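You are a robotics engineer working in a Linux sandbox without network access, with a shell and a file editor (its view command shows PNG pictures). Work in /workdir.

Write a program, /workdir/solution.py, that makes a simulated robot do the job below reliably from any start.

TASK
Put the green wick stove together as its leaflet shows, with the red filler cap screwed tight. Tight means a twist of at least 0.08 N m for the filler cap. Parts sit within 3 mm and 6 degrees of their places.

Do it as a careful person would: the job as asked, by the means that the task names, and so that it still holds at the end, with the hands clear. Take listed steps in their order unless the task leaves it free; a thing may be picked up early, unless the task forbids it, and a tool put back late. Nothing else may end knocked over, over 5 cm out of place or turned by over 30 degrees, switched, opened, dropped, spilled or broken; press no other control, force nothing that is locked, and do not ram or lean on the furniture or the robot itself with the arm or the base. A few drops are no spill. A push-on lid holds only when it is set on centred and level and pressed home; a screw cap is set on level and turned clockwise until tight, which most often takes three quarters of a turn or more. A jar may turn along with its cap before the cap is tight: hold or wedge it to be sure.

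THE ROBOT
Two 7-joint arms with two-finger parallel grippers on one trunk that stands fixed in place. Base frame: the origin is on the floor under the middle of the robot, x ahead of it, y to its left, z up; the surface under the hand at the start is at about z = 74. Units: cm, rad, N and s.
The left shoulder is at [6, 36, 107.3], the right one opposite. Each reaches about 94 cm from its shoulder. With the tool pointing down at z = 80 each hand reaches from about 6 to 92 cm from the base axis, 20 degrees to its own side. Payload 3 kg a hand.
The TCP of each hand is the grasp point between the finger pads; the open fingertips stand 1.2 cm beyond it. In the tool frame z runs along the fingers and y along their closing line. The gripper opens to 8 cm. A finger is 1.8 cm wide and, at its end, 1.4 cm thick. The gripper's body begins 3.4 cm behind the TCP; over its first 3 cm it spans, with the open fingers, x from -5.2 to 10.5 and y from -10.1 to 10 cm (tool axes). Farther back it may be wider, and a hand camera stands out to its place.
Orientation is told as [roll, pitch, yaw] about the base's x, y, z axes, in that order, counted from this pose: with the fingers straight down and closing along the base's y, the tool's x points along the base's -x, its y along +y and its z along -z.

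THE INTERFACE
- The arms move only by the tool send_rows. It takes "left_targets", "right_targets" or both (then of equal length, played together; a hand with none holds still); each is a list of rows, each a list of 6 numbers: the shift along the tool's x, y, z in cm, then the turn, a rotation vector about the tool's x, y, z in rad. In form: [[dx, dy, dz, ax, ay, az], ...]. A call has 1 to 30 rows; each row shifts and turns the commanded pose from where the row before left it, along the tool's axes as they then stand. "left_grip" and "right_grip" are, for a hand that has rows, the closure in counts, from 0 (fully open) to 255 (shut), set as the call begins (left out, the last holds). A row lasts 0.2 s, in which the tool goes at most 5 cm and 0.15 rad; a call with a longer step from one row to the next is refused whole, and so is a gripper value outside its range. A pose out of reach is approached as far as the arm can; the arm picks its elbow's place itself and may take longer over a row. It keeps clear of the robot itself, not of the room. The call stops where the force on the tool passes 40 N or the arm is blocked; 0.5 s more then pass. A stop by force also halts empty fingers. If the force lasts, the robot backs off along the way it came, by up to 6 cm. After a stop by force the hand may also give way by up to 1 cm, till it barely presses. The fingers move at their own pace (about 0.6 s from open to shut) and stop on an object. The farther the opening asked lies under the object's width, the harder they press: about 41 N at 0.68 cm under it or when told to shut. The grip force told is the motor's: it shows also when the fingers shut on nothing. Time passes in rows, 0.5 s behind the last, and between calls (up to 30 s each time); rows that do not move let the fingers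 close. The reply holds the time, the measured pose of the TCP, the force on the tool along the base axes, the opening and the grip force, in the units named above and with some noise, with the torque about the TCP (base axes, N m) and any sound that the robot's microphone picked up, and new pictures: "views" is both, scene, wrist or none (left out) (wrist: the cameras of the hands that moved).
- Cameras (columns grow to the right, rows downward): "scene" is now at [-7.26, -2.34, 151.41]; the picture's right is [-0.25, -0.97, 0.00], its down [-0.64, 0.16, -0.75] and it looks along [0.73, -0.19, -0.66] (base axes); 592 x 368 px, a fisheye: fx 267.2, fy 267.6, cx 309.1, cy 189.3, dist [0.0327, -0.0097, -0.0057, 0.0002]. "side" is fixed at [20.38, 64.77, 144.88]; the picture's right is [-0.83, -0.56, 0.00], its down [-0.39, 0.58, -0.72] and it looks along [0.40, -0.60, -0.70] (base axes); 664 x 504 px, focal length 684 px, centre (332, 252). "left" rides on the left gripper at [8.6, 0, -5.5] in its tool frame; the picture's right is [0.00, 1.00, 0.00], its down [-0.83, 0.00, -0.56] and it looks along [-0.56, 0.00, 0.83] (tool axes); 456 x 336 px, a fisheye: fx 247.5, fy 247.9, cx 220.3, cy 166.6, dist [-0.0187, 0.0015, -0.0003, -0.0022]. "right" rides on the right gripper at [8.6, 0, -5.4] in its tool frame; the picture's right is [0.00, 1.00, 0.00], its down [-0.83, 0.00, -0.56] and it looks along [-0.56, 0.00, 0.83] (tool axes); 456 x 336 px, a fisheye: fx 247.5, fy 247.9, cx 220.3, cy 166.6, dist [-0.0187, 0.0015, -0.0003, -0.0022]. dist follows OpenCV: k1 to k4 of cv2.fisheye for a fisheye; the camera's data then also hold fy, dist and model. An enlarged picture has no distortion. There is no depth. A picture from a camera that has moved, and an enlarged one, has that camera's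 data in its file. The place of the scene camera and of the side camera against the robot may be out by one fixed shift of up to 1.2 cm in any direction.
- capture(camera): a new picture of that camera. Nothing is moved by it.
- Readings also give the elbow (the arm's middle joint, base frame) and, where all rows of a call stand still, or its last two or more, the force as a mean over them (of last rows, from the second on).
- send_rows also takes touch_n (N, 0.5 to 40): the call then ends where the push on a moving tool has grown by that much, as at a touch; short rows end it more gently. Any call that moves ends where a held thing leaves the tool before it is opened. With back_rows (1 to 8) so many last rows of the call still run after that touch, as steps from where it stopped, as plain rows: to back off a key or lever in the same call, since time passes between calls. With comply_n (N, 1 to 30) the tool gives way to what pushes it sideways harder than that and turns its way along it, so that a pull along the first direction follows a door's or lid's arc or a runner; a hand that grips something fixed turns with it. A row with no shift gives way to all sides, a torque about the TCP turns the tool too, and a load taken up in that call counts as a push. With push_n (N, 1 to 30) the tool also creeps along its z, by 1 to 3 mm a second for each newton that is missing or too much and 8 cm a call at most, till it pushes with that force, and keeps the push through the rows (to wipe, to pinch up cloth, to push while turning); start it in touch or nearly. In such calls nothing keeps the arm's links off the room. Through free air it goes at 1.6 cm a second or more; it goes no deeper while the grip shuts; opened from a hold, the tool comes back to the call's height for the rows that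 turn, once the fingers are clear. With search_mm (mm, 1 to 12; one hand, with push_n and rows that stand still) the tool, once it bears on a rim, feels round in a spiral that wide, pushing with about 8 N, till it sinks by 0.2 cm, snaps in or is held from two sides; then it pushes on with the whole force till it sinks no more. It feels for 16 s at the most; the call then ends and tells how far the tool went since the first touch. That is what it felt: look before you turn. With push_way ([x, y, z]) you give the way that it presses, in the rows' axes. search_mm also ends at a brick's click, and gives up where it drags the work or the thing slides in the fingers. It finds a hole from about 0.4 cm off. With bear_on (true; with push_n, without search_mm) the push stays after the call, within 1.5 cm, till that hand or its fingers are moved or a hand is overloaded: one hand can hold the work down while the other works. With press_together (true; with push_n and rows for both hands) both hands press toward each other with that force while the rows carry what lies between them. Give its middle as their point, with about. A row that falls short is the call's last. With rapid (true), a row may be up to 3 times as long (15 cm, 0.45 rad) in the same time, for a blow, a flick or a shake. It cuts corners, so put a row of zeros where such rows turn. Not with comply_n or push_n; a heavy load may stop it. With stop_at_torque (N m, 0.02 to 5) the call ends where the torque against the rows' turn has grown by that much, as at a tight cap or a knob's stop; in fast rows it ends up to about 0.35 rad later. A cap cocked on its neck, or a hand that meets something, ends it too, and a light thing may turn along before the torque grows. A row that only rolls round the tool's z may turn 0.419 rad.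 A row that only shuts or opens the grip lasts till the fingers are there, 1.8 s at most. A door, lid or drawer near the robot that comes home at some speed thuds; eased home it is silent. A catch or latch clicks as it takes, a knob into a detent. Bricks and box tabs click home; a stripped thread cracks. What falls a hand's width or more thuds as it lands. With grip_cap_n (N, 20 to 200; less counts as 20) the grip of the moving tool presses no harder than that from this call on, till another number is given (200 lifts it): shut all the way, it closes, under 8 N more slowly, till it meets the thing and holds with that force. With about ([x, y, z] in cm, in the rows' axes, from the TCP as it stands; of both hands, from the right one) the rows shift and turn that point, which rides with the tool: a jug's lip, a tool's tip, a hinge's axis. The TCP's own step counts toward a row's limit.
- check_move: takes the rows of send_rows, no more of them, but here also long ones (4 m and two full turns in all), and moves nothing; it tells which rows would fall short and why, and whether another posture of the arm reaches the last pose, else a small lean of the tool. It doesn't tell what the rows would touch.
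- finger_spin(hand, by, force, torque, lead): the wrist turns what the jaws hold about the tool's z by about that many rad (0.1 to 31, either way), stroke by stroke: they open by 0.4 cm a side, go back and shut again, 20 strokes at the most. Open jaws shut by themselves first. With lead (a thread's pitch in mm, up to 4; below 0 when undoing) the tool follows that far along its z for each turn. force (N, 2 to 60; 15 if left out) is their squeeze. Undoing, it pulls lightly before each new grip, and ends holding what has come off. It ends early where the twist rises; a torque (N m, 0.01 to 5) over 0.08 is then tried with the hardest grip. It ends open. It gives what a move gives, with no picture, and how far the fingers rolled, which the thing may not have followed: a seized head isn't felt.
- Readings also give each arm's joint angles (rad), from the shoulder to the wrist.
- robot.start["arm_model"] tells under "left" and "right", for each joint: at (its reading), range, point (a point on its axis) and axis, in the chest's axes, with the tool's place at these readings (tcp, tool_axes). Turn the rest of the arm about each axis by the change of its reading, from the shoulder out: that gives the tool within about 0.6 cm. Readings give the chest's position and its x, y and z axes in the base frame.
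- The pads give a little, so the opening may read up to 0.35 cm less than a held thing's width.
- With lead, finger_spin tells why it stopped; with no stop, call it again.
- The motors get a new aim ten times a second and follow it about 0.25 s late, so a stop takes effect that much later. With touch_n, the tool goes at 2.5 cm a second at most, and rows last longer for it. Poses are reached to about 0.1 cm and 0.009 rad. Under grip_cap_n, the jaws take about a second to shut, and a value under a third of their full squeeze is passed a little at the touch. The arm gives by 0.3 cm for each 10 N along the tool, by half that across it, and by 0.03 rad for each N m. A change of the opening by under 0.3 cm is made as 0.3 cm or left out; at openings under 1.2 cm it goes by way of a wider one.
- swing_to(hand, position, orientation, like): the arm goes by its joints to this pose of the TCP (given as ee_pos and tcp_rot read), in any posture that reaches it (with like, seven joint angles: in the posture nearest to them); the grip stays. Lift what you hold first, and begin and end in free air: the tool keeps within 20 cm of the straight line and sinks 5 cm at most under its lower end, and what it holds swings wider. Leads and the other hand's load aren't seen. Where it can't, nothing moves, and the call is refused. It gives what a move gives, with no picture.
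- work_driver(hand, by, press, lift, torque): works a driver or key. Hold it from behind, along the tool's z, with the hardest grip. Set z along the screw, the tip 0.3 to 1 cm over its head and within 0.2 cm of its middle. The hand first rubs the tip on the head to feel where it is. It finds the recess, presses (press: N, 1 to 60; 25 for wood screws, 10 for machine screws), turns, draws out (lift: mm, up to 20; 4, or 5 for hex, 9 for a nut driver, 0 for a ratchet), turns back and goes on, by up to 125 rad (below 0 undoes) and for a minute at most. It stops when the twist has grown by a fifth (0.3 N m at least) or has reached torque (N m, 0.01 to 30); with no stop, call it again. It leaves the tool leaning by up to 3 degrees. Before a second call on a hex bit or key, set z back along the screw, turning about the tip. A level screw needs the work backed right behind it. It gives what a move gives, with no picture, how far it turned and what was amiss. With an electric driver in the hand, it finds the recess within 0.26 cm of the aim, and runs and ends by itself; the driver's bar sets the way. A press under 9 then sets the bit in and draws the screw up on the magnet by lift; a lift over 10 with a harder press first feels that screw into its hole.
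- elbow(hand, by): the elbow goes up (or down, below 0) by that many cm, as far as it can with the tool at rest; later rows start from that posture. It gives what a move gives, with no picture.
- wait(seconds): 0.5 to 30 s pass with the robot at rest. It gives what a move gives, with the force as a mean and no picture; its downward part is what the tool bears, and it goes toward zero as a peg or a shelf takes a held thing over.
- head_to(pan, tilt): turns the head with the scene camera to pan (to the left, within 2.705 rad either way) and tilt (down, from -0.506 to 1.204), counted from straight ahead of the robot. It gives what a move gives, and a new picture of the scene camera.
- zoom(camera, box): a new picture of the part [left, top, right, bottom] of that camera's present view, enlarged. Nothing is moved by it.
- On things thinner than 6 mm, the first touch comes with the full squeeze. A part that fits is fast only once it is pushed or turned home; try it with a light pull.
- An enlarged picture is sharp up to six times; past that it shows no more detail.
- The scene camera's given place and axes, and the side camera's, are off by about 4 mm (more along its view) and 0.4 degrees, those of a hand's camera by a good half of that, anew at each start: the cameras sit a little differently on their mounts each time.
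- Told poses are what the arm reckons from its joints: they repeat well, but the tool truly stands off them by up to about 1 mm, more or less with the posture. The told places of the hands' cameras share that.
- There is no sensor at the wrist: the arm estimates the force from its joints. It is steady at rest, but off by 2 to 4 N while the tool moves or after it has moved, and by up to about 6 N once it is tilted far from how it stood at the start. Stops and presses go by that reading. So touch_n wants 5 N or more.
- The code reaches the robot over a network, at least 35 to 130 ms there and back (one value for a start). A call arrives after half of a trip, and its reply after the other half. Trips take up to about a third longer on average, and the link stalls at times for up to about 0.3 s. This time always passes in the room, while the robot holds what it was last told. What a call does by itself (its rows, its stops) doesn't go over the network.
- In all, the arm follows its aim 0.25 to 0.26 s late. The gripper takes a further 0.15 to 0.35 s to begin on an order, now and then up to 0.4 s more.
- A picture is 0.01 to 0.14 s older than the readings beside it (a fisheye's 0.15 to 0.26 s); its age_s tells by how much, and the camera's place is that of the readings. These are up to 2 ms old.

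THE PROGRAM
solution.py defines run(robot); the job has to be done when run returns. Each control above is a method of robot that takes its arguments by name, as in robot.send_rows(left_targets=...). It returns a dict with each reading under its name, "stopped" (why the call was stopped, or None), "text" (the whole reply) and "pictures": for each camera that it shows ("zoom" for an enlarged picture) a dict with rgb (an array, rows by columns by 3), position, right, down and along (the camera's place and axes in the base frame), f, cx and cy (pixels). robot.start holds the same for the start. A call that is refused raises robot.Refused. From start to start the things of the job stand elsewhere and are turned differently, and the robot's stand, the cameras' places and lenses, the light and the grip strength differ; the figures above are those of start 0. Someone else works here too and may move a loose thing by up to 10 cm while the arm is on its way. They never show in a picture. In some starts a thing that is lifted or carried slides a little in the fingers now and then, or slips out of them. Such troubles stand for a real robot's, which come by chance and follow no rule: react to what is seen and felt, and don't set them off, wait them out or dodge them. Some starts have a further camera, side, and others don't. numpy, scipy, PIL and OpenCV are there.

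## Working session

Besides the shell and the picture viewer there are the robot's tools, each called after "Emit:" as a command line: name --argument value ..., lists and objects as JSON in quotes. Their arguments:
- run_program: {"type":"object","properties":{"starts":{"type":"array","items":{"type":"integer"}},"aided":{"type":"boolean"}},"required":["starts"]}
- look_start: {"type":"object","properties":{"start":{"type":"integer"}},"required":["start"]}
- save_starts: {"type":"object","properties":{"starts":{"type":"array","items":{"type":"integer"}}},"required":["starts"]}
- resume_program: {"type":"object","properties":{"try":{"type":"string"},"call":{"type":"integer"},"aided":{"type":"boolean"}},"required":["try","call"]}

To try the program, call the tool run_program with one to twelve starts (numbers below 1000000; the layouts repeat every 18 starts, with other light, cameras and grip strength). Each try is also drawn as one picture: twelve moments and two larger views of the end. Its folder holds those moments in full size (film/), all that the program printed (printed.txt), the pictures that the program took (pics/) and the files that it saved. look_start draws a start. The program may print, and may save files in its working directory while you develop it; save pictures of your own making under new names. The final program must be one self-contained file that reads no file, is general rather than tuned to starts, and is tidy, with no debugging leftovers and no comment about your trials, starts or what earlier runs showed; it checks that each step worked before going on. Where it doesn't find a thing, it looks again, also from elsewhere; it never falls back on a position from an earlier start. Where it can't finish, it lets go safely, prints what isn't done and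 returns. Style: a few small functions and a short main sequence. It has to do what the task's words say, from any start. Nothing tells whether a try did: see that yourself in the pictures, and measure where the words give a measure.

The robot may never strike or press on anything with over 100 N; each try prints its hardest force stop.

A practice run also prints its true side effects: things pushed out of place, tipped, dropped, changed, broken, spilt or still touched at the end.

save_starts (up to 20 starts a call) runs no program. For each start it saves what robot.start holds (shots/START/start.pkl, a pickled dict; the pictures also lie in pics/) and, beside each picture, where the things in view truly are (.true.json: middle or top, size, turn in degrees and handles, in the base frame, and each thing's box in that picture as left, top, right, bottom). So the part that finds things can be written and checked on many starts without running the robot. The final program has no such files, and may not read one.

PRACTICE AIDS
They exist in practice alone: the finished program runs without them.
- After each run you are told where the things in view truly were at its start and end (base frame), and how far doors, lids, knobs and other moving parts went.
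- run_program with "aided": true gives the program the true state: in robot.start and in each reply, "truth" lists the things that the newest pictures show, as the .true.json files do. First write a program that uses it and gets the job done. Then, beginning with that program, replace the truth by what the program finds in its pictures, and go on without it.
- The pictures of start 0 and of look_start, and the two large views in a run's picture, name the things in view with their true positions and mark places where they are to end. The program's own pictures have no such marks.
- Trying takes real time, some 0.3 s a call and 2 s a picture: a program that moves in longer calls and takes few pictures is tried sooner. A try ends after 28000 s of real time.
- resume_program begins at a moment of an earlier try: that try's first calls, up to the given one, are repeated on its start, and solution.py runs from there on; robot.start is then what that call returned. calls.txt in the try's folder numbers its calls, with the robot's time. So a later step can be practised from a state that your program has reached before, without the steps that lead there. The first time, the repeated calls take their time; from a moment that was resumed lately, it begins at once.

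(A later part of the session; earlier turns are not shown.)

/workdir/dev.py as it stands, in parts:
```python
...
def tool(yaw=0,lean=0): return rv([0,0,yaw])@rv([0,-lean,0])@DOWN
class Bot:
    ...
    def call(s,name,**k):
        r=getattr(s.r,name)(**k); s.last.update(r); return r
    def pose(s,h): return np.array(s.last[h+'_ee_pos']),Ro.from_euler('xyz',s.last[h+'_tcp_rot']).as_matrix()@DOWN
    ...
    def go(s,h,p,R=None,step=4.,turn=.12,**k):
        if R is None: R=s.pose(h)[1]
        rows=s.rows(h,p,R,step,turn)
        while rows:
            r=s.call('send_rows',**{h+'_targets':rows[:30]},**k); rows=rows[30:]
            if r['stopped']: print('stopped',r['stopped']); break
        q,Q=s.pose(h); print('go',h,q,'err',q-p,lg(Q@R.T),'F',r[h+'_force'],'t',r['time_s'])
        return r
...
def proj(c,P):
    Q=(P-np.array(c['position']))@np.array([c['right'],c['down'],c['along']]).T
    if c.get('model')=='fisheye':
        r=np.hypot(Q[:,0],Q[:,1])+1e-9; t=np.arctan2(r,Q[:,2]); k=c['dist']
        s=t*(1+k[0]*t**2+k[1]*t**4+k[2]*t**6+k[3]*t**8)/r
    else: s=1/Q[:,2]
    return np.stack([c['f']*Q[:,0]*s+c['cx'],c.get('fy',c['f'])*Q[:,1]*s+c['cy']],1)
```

View /tmp/a.png

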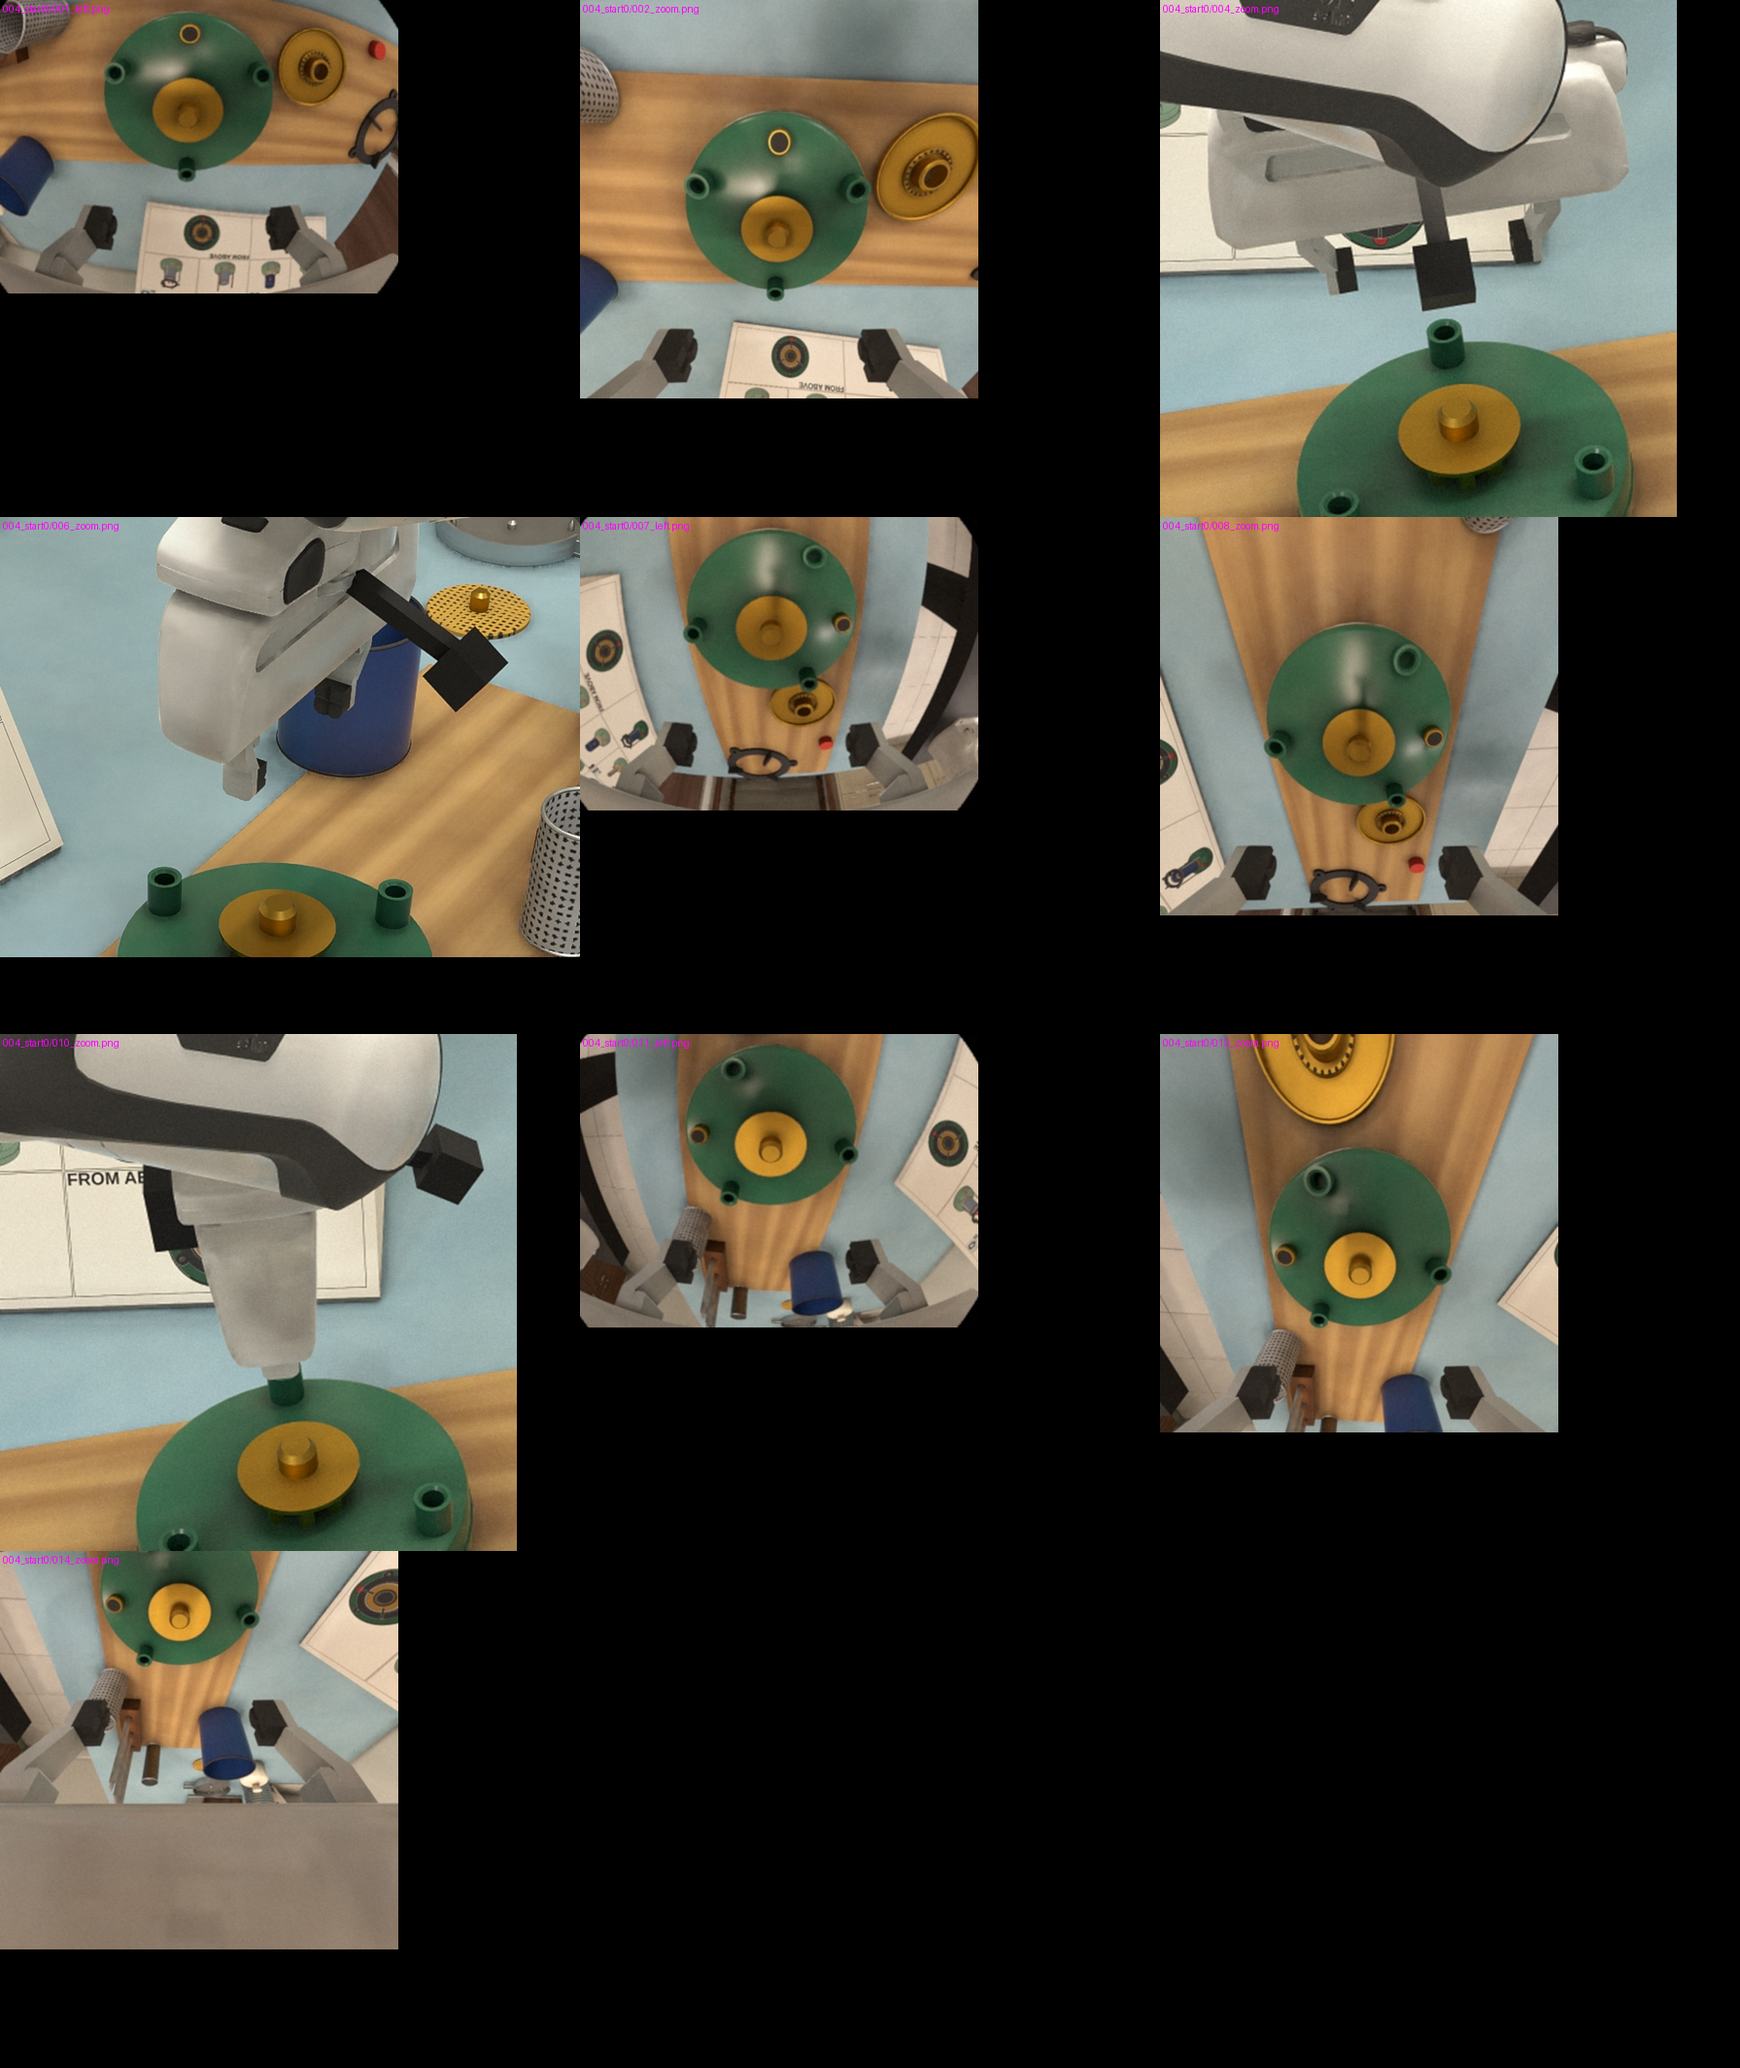

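```bash
cd /workdir; cat >> dev.py <<'E'
def attach(b):
    b.mount={}
    for h in ('left','right'):
        p,R=b.pose(h); c=b.r.start['pictures'][h]
        b.mount[h]=(R.T@(c['position']-p),R.T@np.array([c['right'],c['down'],c['along']]).T,c)
def cam(b,h):
    p,R=b.pose(h); t,A,c=b.mount[h]; A=R@A
    return dict(c,position=p+R@t,right=A[:,0],down=A[:,1],along=A[:,2])
def shot(b,h,P,rad,tag):
    c=cam(b,h) if h in b.mount else b.last_scene if h=='scene' else b.r.start['pictures'][h]
    u=proj(c,np.array([P],float))[0]; k=c['f']*rad/np.linalg.norm(np.array(P)-c['position'])
    H,W=c['rgb'].shape[:2]
    box=[float(max(0,u[0]-k)),float(max(0,u[1]-k)),float(min(W,u[0]+k)),float(min(H,u[1]+k))]
    try: r=b.call('zoom',camera=h,box=box)
    except Exception as e: print('refused',tag,box,e); return
    z=dict(r['pictures']['zoom'],tag=tag,cam=h,truth=r.get('truth'))
    if h in b.mount: z['tcp']=b.pose(h)
    b.log.append(z); return z
def save(b): pickle.dump(b.log,open('log.pkl','wb'))
E
cat > solution.py <<'E'
import sys,os; sys.path.insert(0,'/workdir')
from dev import *
def run(robot):
    b=Bot(robot); attach(b); b.last_scene=robot.start['pictures']['scene']
    T={t['name']:t for t in robot.start['truth']}
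    C=lambda n:np.array(T[n]['centre'])
    B=C('stove base')
    def views(h,name,P,up,rad,poses,extra=()):
        for yaw,lean in poses:
            R=tool(yaw,lean)
            b.go(h,P-R[:,2]*up,R); b.call('wait',seconds=0.5)
            shot(b,h,P,rad,name)
            for Q,r in extra: shot(b,h,Q,r,name)
    four=[(0,0),(1.4,0),(-1.4,0),(0,0.5)]
    b.go('right',[48,-50,108])
    views('left','base',B+[0,0,2.5],13,9.5,four,[(B+[0,0,3],4)])
    b.go('left',[55,10,100],tool(0))
    views('left','ring',C('burner ring'),11,6,[(0,0),(-1.4,0),(0.6,0),(0,.5)],[(C('burner ring'),3)])
    views('left','cap',C('filler cap'),7,2.2,[(0,0),(-1.4,0),(0,.5)])
    b.go('left',[55,30,95],tool(0))
    views('left','support',C('pan support'),12,9,four)
    b.go('left',[50,35,105],tool(0))
    for n,r,up in (('heat shield',7.5,17),('outer chimney',6,17),('inner chimney',5.5,17)):
        views('right',n,C(n),up,r,four)
        b.go('right',b.pose('right')[0]+[0,0,8],tool(0))
    L=np.array([48.7,-36.1,84])
    views('right','legs',L,15,9,four,[(L+[0,0,5],2.5)])
    b.go('right',[40,-50,110],tool(0))
    for n,r in (('stove base',10),('burner ring',6),('filler cap',4),('pan support',9),('heat shield',7.5),('outer chimney',6),('inner chimney',5.5)):
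        shot(b,'side',C(n),r,n)
    save(b)
E
```

```text
(no output)
```

Emit:
run_program --starts '[0]' --aided true

```text
start 0: the program ran to its end; ended at 148 s after 120 calls; force stops 0; side effects: none; picture: runs/005_start0/film.png
truly, at the start (base frame, cm): stove base middle [57.4, -4.5, 79.3], turned -91.0 degrees; burner ring middle [53.3, 12.1, 76.1], turned -91.0 degrees; inner chimney middle [53.4, -47.0, 79.1], turned 24.0 degrees; outer chimney middle [46.0, -22.4, 79.5], turned 165.0 degrees; heat shield middle [68.8, -34.1, 80.1], turned -82.0 degrees; stove leg middle [48.8, -30.3, 82.5], turned -91.0 degrees; stove leg middle [48.7, -36.1, 82.5], turned -91.0 degrees; stove leg middle [48.5, -41.9, 82.5], turned -91.0 degrees; pan support middle [62.0, 32.6, 76.1], turned 94.0 degrees; filler cap middle [48.2, 23.7, 75.7], turned 125.0 degrees; stove parts board middle [57.4, -4.5, 75.8], turned -91.0 degrees; stove leaflet middle [92.4, 6.3, 87.3], turned -102.0 degrees; sieve disc middle [69.5, -58.5, 75.0], turned -90.0 degrees
truly, at the end (base frame, cm): stove base middle [57.4, -4.5, 79.3], turned -91.0 degrees; burner ring middle [53.3, 12.1, 76.1], turned -91.0 degrees; inner chimney middle [53.4, -47.0, 79.1], turned 24.0 degrees; outer chimney middle [46.0, -22.4, 79.5], turned 165.0 degrees; heat shield middle [68.8, -34.1, 80.1], turned -82.0 degrees; stove leg middle [48.8, -30.3, 82.5], turned -91.0 degrees; stove leg middle [48.7, -36.1, 82.5], turned -91.0 degrees; stove leg middle [48.5, -41.9, 82.5], turned -91.0 degrees; pan support middle [62.0, 32.6, 76.1], turned 94.0 degrees; filler cap middle [48.2, 23.7, 75.7], turned 125.0 degrees
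0.08 -0.03 -0.05] [ 0.002 -0.     0.003] F [0.5, -0.1, -0.5] t 54.5
go left [62.06 32.58 88.1 ] err [ 0.06 -0.02  0.  ] [ 0.001 -0.003  0.002] F [0.4, -1.7, -1.3] t 60.9
go left [56.26 32.63 86.65] err [0.013 0.03  0.019] [-0.002 -0.001  0.002] F [2.1, 0.9, 0.3] t 65.2
go left [ 49.97  34.88 105.17] err [-0.03 -0.12  0.17] [-0.004 -0.002 -0.   ] F [1.3, -0.3, -0.6] t 68.8
go right [ 68.88 -34.08  97.01] err [ 0.08  0.02 -0.09] [-0.002  0.001  0.   ] F [0.8, -1.0, -1.7] t 71.0
go right [ 68.85 -34.05  97.12] err [0.05 0.05 0.02] [ 0.002  0.002 -0.002] F [-0.2, 0.0, -0.6] t 75.0
go right [ 68.87 -34.08  97.17] err [0.07 0.02 0.07] [ 0.002 -0.002  0.004] F [-1.2, -0.6, 0.2] t 81.5
go right [ 60.63 -34.18  95.01] err [-0.02  -0.08  -0.009] [-0.008  0.004  0.003] F [0.2, -0.3, -0.3] t 85.8
go right [ 60.62 -34.13 103.03] err [-0.01  0.05  0.01] [ 0.009 -0.005  0.002] F [0.4, -0.5, -2.0] t 88.5
go right [ 45.9  -22.46  96.41] err [-0.1  -0.06 -0.09] [-0.01   0.002  0.   ] F [-0.3, -0.6, -1.5] t 90.1
go right [ 46.02 -22.3   96.53] err [0.02 0.1  0.03] [-0.001 -0.005  0.005] F [-0.2, -0.6, 0.5] t 94.2
go right [ 46.05 -22.38  96.6 ] err [0.05 0.02 0.1 ] [ 0.005  0.004 -0.008] F [-0.4, -0.9, -0.1] t 100.6
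go right [ 37.8  -22.4   94.33] err [-0.05   0.    -0.089] [-0.002 -0.003  0.004] F [-1.1, -2.0, 0.0] t 105.3
go right [ 37.86 -22.37 102.42] err [0.04 0.02 0.06] [-0.002 -0.002  0.002] F [-0.3, -0.3, -0.4] t 108.0
go right [ 53.39 -47.03  95.97] err [-0.01 -0.03 -0.13] [ 0.007  0.007 -0.001] F [-0.6, -0.9, -0.5] t 110.2
go right [ 53.38 -47.    96.04] err [-0.02  0.   -0.06] [-0.004 -0.     0.005] F [-0.2, -0.2, -1.3] t 114.3
go right [ 53.39 -47.09  96.05] err [-0.01 -0.09 -0.05] [0.001 0.004 0.002] F [0.5, -0.1, -1.2] t 120.8
go right [ 45.22 -46.93  93.97] err [-0.03   0.07  -0.049] [ 0.003 -0.003  0.001] F [0.2, 0.3, 1.7] t 125.1
go right [ 45.24 -46.86 102.04] err [0.   0.09 0.06] [0.    0.    0.003] F [-0.5, -0.8, -1.9] t 127.8
go right [ 48.73 -36.2   98.91] err [ 0.03 -0.1  -0.09] [-0.005  0.002  0.   ] F [-0.4, -2.0, -1.4] t 128.9
go right [ 48.7  -36.06  99.08] err [0.   0.04 0.08] [-0.    -0.002 -0.004] F [-0.2, -0.7, -0.5] t 133.0
go right [ 48.67 -36.11  99.07] err [-0.03 -0.01  0.07] [-0.003  0.001 -0.005] F [-0.6, -1.1, -0.8] t 139.6
go right [ 41.54 -35.98  97.13] err [ 0.031  0.12  -0.034] [ 0.001 -0.003  0.005] F [0.4, -0.6, -1.1] t 144.3
go right [ 39.94 -50.06 110.03] err [-0.06 -0.06  0.03] [ 0.005 -0.002  0.   ] F [-1.2, 1.4, -0.2] t 147.0
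```

```bash
cd /workdir; grep refused runs/005_start0/printed.txt; cat > vw.py <<'E'
import pickle,numpy as np,cv2
def load(run): 
    import glob
    return pickle.load(open(glob.glob(f'/workdir/runs/{run}*/log.pkl')[0],'rb'))
def sheet(ims,out='/tmp/a.png',cols=3,size=None,labels=None):
    if size: ims=[cv2.resize(i,(int(i.shape[1]*size/max(i.shape[:2])),int(i.shape[0]*size/max(i.shape[:2]))),interpolation=cv2.INTER_AREA) for i in ims]
    h=max(i.shape[0] for i in ims);w=max(i.shape[1] for i in ims);rows=(len(ims)+cols-1)//cols
    W=np.zeros((h*rows,w*cols,3),np.uint8)
    for k,i in enumerate(ims):
        if i.ndim==2: i=np.dstack([i]*3)
        y,x=k//cols*h,k%cols*w
        W[y:y+i.shape[0],x:x+i.shape[1]]=i
        if labels: cv2.putText(W,str(labels[k]),(x+3,y+14),0,.45,(255,0,255),1)
    cv2.imwrite(out,W[...,::-1])
E
python3 - <<'E'
from vw import *
L=load('005')
print([(i,z['tag'][:5],int(z['f'])) for i,z in enumerate(L)])
I=[1,7,9,15,16,18]
sheet([L[i]['rgb'] for i in I],labels=I)
I=[19,23,27,31,36,42]
sheet([L[i]['rgb'] for i in I],'/tmp/b.png',labels=I)
E
```

```text
[(0, 'base', 377), (1, 'base', 1067), (2, 'base', 377), (3, 'base', 1068), (4, 'base', 375), (5, 'base', 1064), (6, 'base', 378), (7, 'base', 1082), (8, 'ring', 627), (9, 'ring', 1356), (10, 'ring', 625), (11, 'ring', 1352), (12, 'ring', 629), (13, 'ring', 1358), (14, 'ring', 626), (15, 'ring', 1354), (16, 'cap', 1543), (17, 'cap', 1546), (18, 'cap', 1549), (19, 'suppo', 385), (20, 'suppo', 385), (21, 'suppo', 385), (22, 'suppo', 387), (23, 'heat ', 624), (24, 'heat ', 624), (25, 'heat ', 629), (26, 'heat ', 629), (27, 'outer', 817), (28, 'outer', 815), (29, 'outer', 822), (30, 'outer', 815), (31, 'inner', 902), (32, 'inner', 901), (33, 'inner', 899), (34, 'inner', 901), (35, 'legs', 450),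 (36, 'legs', 1566), (37, 'legs', 453), (38, 'legs', 1578), (39, 'legs', 453), (40, 'legs', 1575), (41, 'legs', 451), (42, 'legs', 1701), (43, 'stove', 2577), (44, 'burne', 3894), (45, 'fille', 5368), (46, 'pan s', 2425), (47, 'heat ', 4292), (48, 'outer', 4701), (49, 'inner', 6132)]
```

View /tmp/a.png

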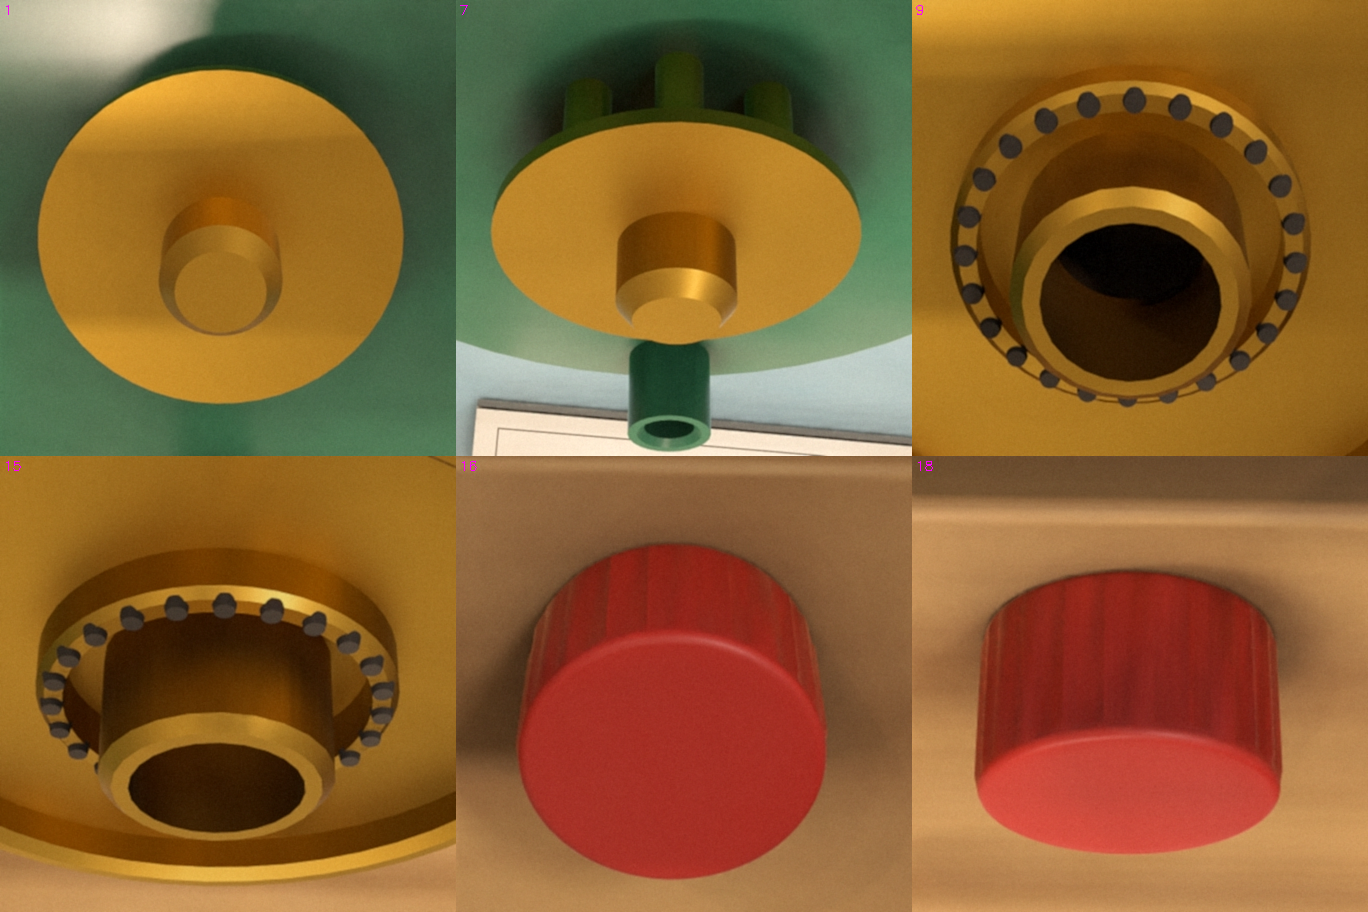

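View /tmp/b.png

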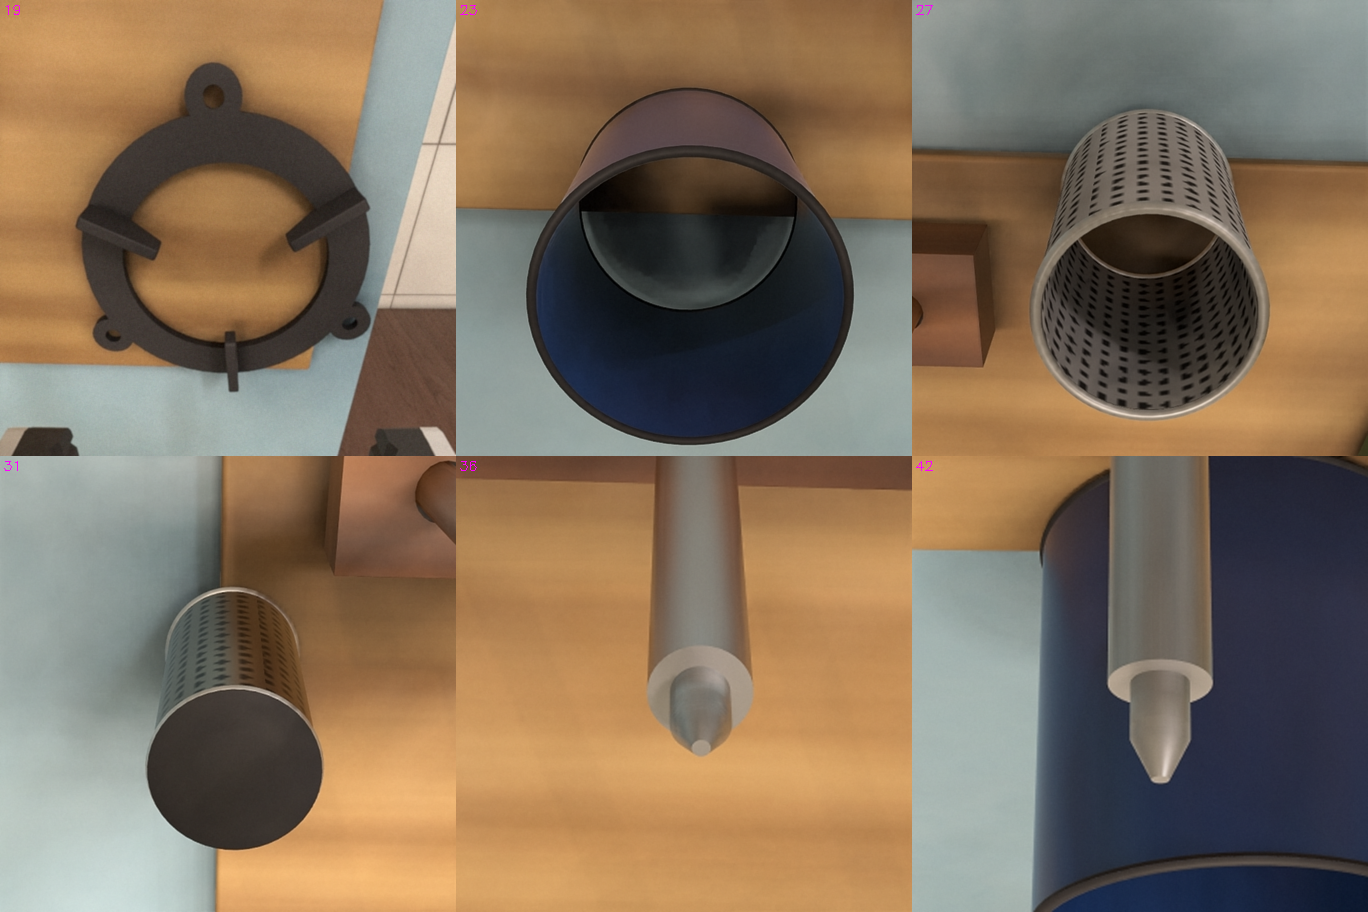

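```bash
cd /workdir; cat > geo.py <<'E'
import numpy as np,cv2
from scipy.optimize import least_squares
from scipy.spatial.transform import Rotation as Ro
from scipy.ndimage import map_coordinates
from vw import *
np.set_printoptions(precision=3,suppress=True,linewidth=200)
rv=lambda v:Ro.from_rotvec(v).as_matrix()
def axes(z): 
    A=np.array([z['right'],z['down'],z['along']]); U,_,V=np.linalg.svd(A); return U@V
def pj(z,P,cal=np.zeros(6)):
    if 'A' not in z: z['A']=axes(z)
    Q=(P-z['position'])@z['A'].T
    Q=(Q-cal[:3])@rv(cal[3:])
    return Q[...,:2]/Q[...,2:]*z['f']+[z['cx'],z['cy']]
def samp(z,uv):
    if 'im' not in z: z['im']=cv2.GaussianBlur(z['rgb'].astype(np.float32),(0,0),0.8)
    sh=uv.shape[:-1]; u=uv.reshape(-1,2)
    return np.stack([map_coordinates(z['im'][...,c],[u[:,1],u[:,0]],order=1,cval=np.nan) for c in range(3)],-1).reshape(*sh,3)
def circ(c,r,n=90,a0=0,a1=2*np.pi):
    a=np.linspace(a0,a1,n,endpoint=False); d=np.stack([np.cos(a),np.sin(a),0*a],1)
    return np.array(c)+r*d,np.stack([-d[:,1],d[:,0],0*a],1)
def find(z,P,T,reach,cal):
    u=pj(z,P,cal); t=pj(z,P+.01*T,cal)-u; t/=np.linalg.norm(t,axis=1,keepdims=True); n=np.stack([t[:,1],-t[:,0]],1)
    s=np.arange(-reach-1,reach+1.01,.5)
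    I=samp(z,u[:,None]+s[None,:,None]*n[:,None])
    g=np.nan_to_num(np.linalg.norm(I[:,2:]-I[:,:-2],axis=2)); s=s[1:-1]
    k=np.clip(np.argmax(g*np.exp(-.5*(s/reach)**2),1),1,len(s)-2); i=np.arange(len(P))
    a,b,c=g[i,k-1],g[i,k],g[i,k+1]
    off=s[k]+.5*np.clip(.5*(a-c)/(a-2*b+c-1e-9),-1,1)
    return u+off[:,None]*n,n,b
def draw(z,Ps,cal=np.zeros(6),k=2):
    im=cv2.resize(z['rgb'],None,fx=k,fy=k,interpolation=cv2.INTER_CUBIC)
    for P in Ps:
        for u in pj(z,P,cal): 
            x,y=np.round((u+.5)*k-.5).astype(int)
            if 0<=x<im.shape[1] and 0<=y<im.shape[0]: cv2.circle(im,(x,y),1,(0,255,255),-1)
    return im
def fit(views,model,x,reaches,calof=lambda x,z:np.zeros(6),prior=None):
    x=np.array(x,float)
    for reach in reaches:
        M=[]
        for z in views:
            P,T=model(x,z); M.append(find(z,P,T,reach*z['f']/400 if reach>3 else reach,calof(x,z)))
        def res(x):
            r=[((pj(z,model(x,z)[0],calof(x,z))-q)*n).sum(1)*(w>4) for z,(q,n,w) in zip(views,M)]
            return np.concatenate(r+([prior(x)] if prior else []))
        o=least_squares(res,x,loss='cauchy',f_scale=max(.5,reach/5)); x=o.x
    print('median res',np.median(np.abs(o.fun)))
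    return x
def rzmap(views,c,rs,zs,cal):
    M=np.zeros((len(zs),len(rs)))
    a=np.linspace(0,2*np.pi,72,endpoint=False); d=np.stack([np.cos(a),np.sin(a),0*a],1); T=np.stack([-d[:,1],d[:,0],0*a],1)
    for z in views:
        P=np.array([c[0],c[1],0])+rs[None,:,None,None]*d+zs[:,None,None,None]*np.array([0,0,1.])
        cl=cal if z['cam']!='side' else np.zeros(6)
        u=pj(z,P,cl); t=pj(z,P+.01*T,cl)-u; t/=np.linalg.norm(t,axis=-1,keepdims=True); n=np.stack([t[...,1],-t[...,0]],-1)
        g=np.nan_to_num(np.linalg.norm(samp(z,u+n*.7)-samp(z,u-n*.7),axis=-1))
        M+=np.tanh(g/12).mean(-1)
    return M/len(views)
def peaks(M,rs,zs,n=12):
    from scipy.ndimage import maximum_filter
    j,i=np.nonzero(M==maximum_filter(M,7)); o=np.argsort(-M[j,i])[:n]
    return [(round(rs[i[k]],3),round(zs[j[k]],3),round(M[j[k],i[k]],2)) for k in o]
E
python3 - <<'E'
from geo import *
L=load('005')
V=L[:8]
def model(x,z):
    return circ(x[:3],x[3])
x=fit(V,model,[57.4,-4.5,82.1,3.2,0,0,0,0,0,0],[10,6,4,3,2],lambda x,z:x[4:],lambda x:x[4:]/[.3,.3,.3,.004,.004,.004])
print(x)
cal=x[4:]
rs=np.arange(.5,3.6,.02); zs=np.arange(81,84.2,.02)
M=rzmap(V,x[:2],rs,zs,cal); print([tuple(map(float,p)) for p in peaks(M,rs,zs)])
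rs=np.arange(8,10,.03); zs=np.arange(74.5,80.5,.03)
M=rzmap(V[::2],x[:2],rs,zs,cal); print([tuple(map(float,p)) for p in peaks(M,rs,zs)])
sheet([draw(z,[model(x,z)[0]],cal,1) for z in V[::2]],cols=4)
E
```

```text
median res 0.25332948276759404
[57.442 -4.587 82.088  3.862 -0.029  0.2   -2.753  0.005  0.006 -0.   ]
[(0.9, 83.9, 0.8), (1.26, 83.46, 0.79), (1.26, 82.1, 0.53), (3.58, 82.58, 0.44), (1.5, 82.82, 0.42), (0.98, 82.8, 0.38), (1.62, 82.4, 0.36), (0.56, 82.98, 0.36), (1.7, 82.46, 0.36), (3.02, 83.46, 0.34), (0.7, 82.16, 0.34), (2.5, 84.2, 0.32)]
[(9.98, 80.23, 0.52), (9.17, 80.32, 0.28), (9.32, 80.23, 0.28), (8.36, 75.04, 0.27), (8.6, 74.77, 0.27), (8.12, 75.37, 0.26), (8.0, 75.55, 0.26), (8.99, 74.5, 0.25), (8.0, 79.51, 0.24), (8.39, 78.97, 0.22), (9.98, 76.39, 0.22), (8.27, 79.33, 0.22)]
```

View /tmp/a.png

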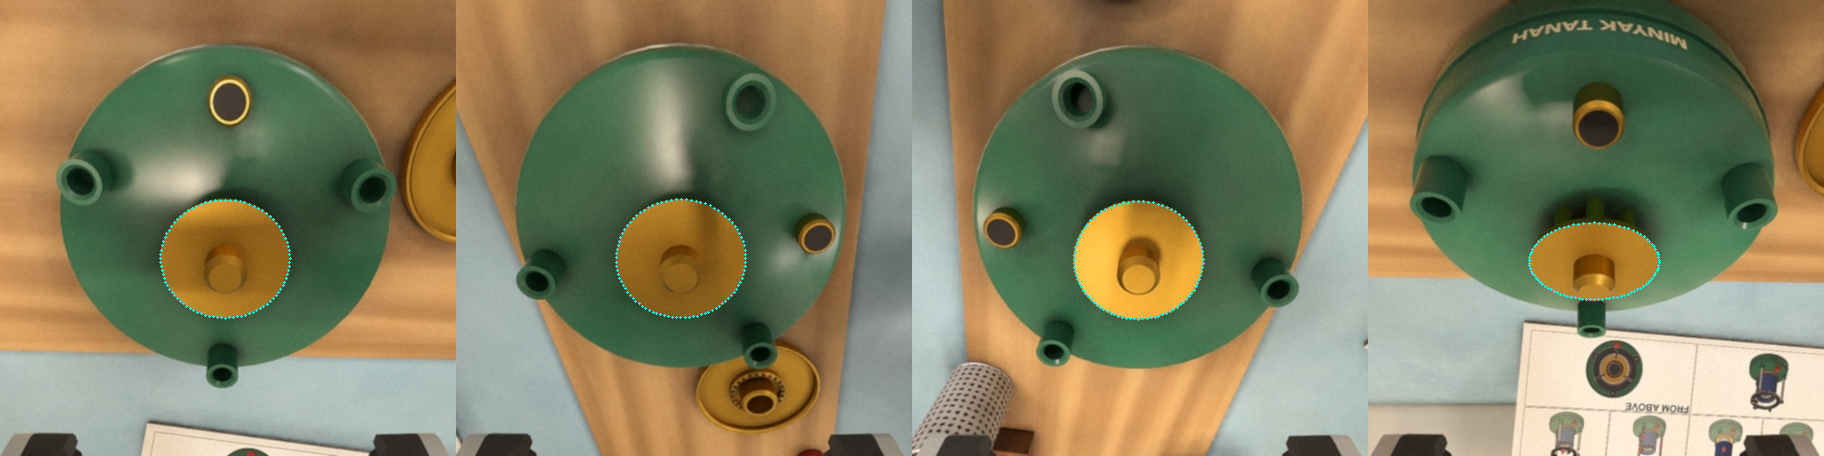

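```bash
cd /workdir; python3 - <<'E'
from geo import *
L=load('005')
V=L[:8]
P=lambda M,rs,zs,n=10:print([tuple(map(float,p)) for p in peaks(M,rs,zs,n)])
def model(x,z):
    A=[circ(x[:3],3.4),circ(x[:3]+[0,0,1.6],.8,30)]
    for k in range(3):
        a=x[3]+k*2*np.pi/3
        A.append(circ([x[0]+x[10]*np.cos(a),x[1]+x[10]*np.sin(a),x[11]],x[12],30))
    a=x[3]+np.pi
    A.append(circ([x[0]+x[13]*np.cos(a),x[1]+x[13]*np.sin(a),x[14]],x[15],30))
    return np.vstack([a[0] for a in A]),np.vstack([a[1] for a in A])
x=fit(V,model,[57.44,-4.58,82.1,-.02,0,0.2,0,.005,.006,0, 7.5,81.6,1.0,6.8,80.6,.8],[8,6,4,3,2,2],lambda x,z:x[4:10],lambda x:x[4:10]/[.3,.3,.3,.004,.004,.004])
print(x); cal=x[4:10]
sheet([draw(z,[model(x,z)[0]],cal,1) for z in V[::2]],cols=4)
rs=np.arange(8,10,.03); zs=np.arange(74.5,80.5,.03)
P(rzmap(V[::2],x[:2],rs,zs,cal),rs,zs,4)
rs=np.arange(.3,1.5,.01); zs=np.arange(78.5,82.5,.02)
M=0
for k in range(3):
    a=x[3]+k*2*np.pi/3
    M=M+rzmap(V[::2],[x[0]+x[10]*np.cos(a),x[1]+x[10]*np.sin(a)],rs,zs,cal)/3
P(M,rs,zs,6)
a=x[3]+np.pi
P(rzmap(V[::2],[x[0]+x[13]*np.cos(a),x[1]+x[13]*np.sin(a)],rs,zs,cal),rs,zs,6)
print('ring'); V=L[8:16]
y=fit(V,lambda x,z:circ(x[:3],x[3]),[53.3,12.1,77.3,1.15],[8,6,4,3,2],lambda x,z:cal); print(y)
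rs=np.arange(.8,2.8,.01); zs=np.arange(74.7,77.6,.02); P(rzmap(V,y[:2],rs,zs,cal),rs,zs,12)
rs=np.arange(4.8,5.8,.01); zs=np.arange(74.7,76.6,.02); P(rzmap(V[::2],y[:2],rs,zs,cal),rs,zs,6)
print('cap'); V=L[16:19]
y=fit(V,lambda x,z:circ(x[:3],x[3]),[48.2,23.7,76.55,1.4],[8,6,4,3,2],lambda x,z:cal); print(y)
rs=np.arange(1,1.8,.01); zs=np.arange(74.7,77,.02); P(rzmap(V,y[:2],rs,zs,cal),rs,zs,5)
print('support'); V=L[19:23]
y=fit(V,lambda x,z:circ(x[:3],x[3]),[62,32.6,75.5,4.9],[20,12,8,6,4,3,2],lambda x,z:cal); print(y)
rs=np.arange(4,7.5,.02); zs=np.arange(74.5,76.5,.02); P(rzmap(V,y[:2],rs,zs,cal),rs,zs,5)
sheet([draw(z,[circ(y[:3],y[3])[0]],cal,1) for z in V],'/tmp/b.png',cols=4)
np.save('/tmp/cal.npy',cal)
E
```

```text
median res 0.1818201617157141
[57.445 -4.587 82.041 -0.022 -0.07  -0.204 -0.026  0.006  0.008 -0.003  7.997 79.847  1.051  7.384 80.737  0.886]
[(9.35, 79.63, 0.88), (9.68, 77.71, 0.45), (9.71, 76.75, 0.37), (9.74, 76.36, 0.36)]
[(0.62, 81.9, 0.98), (0.62, 81.8, 0.98), (0.8, 82.06, 0.91), (1.04, 82.0, 0.9), (0.99, 82.24, 0.78), (1.04, 79.82, 0.67)]
[(0.73, 81.08, 1.0), (0.96, 80.94, 0.98), (0.94, 80.76, 0.98), (0.86, 81.14, 0.95), (0.79, 81.24, 0.95), (0.99, 79.88, 0.79)]
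ring
median res 0.5642287118731694
[53.325 12.021 77.254  1.164]
[(1.16, 77.28, 0.99), (1.57, 77.06, 0.85), (2.48, 75.84, 0.83), (1.39, 77.26, 0.81), (2.38, 76.02, 0.77), (2.12, 76.02, 0.71), (1.26, 77.44, 0.62), (2.47, 75.24, 0.61), (2.55, 75.48, 0.59), (2.22, 76.24, 0.58), (2.34, 75.38, 0.58), (2.24, 75.6, 0.58)]
[(5.47, 75.96, 0.91), (5.1, 75.8, 0.9), (5.06, 75.34, 0.84), (5.28, 75.96, 0.84), (5.32, 76.12, 0.75), (5.21, 75.66, 0.71)]
cap
median res 0.6025579572082957
[48.2   23.637 76.502  1.437]
[(1.43, 76.52, 0.79), (1.46, 74.88, 0.46), (1.26, 74.74, 0.26), (1.68, 76.2, 0.26), (1.49, 75.98, 0.26)]
support
median res 0.5837060001505618
[63.175 32.517 74.88   5.167]
[(5.18, 74.94, 0.79), (5.2, 75.42, 0.63), (7.48, 75.32, 0.56), (7.48, 76.28, 0.38), (7.48, 76.48, 0.37)]
```

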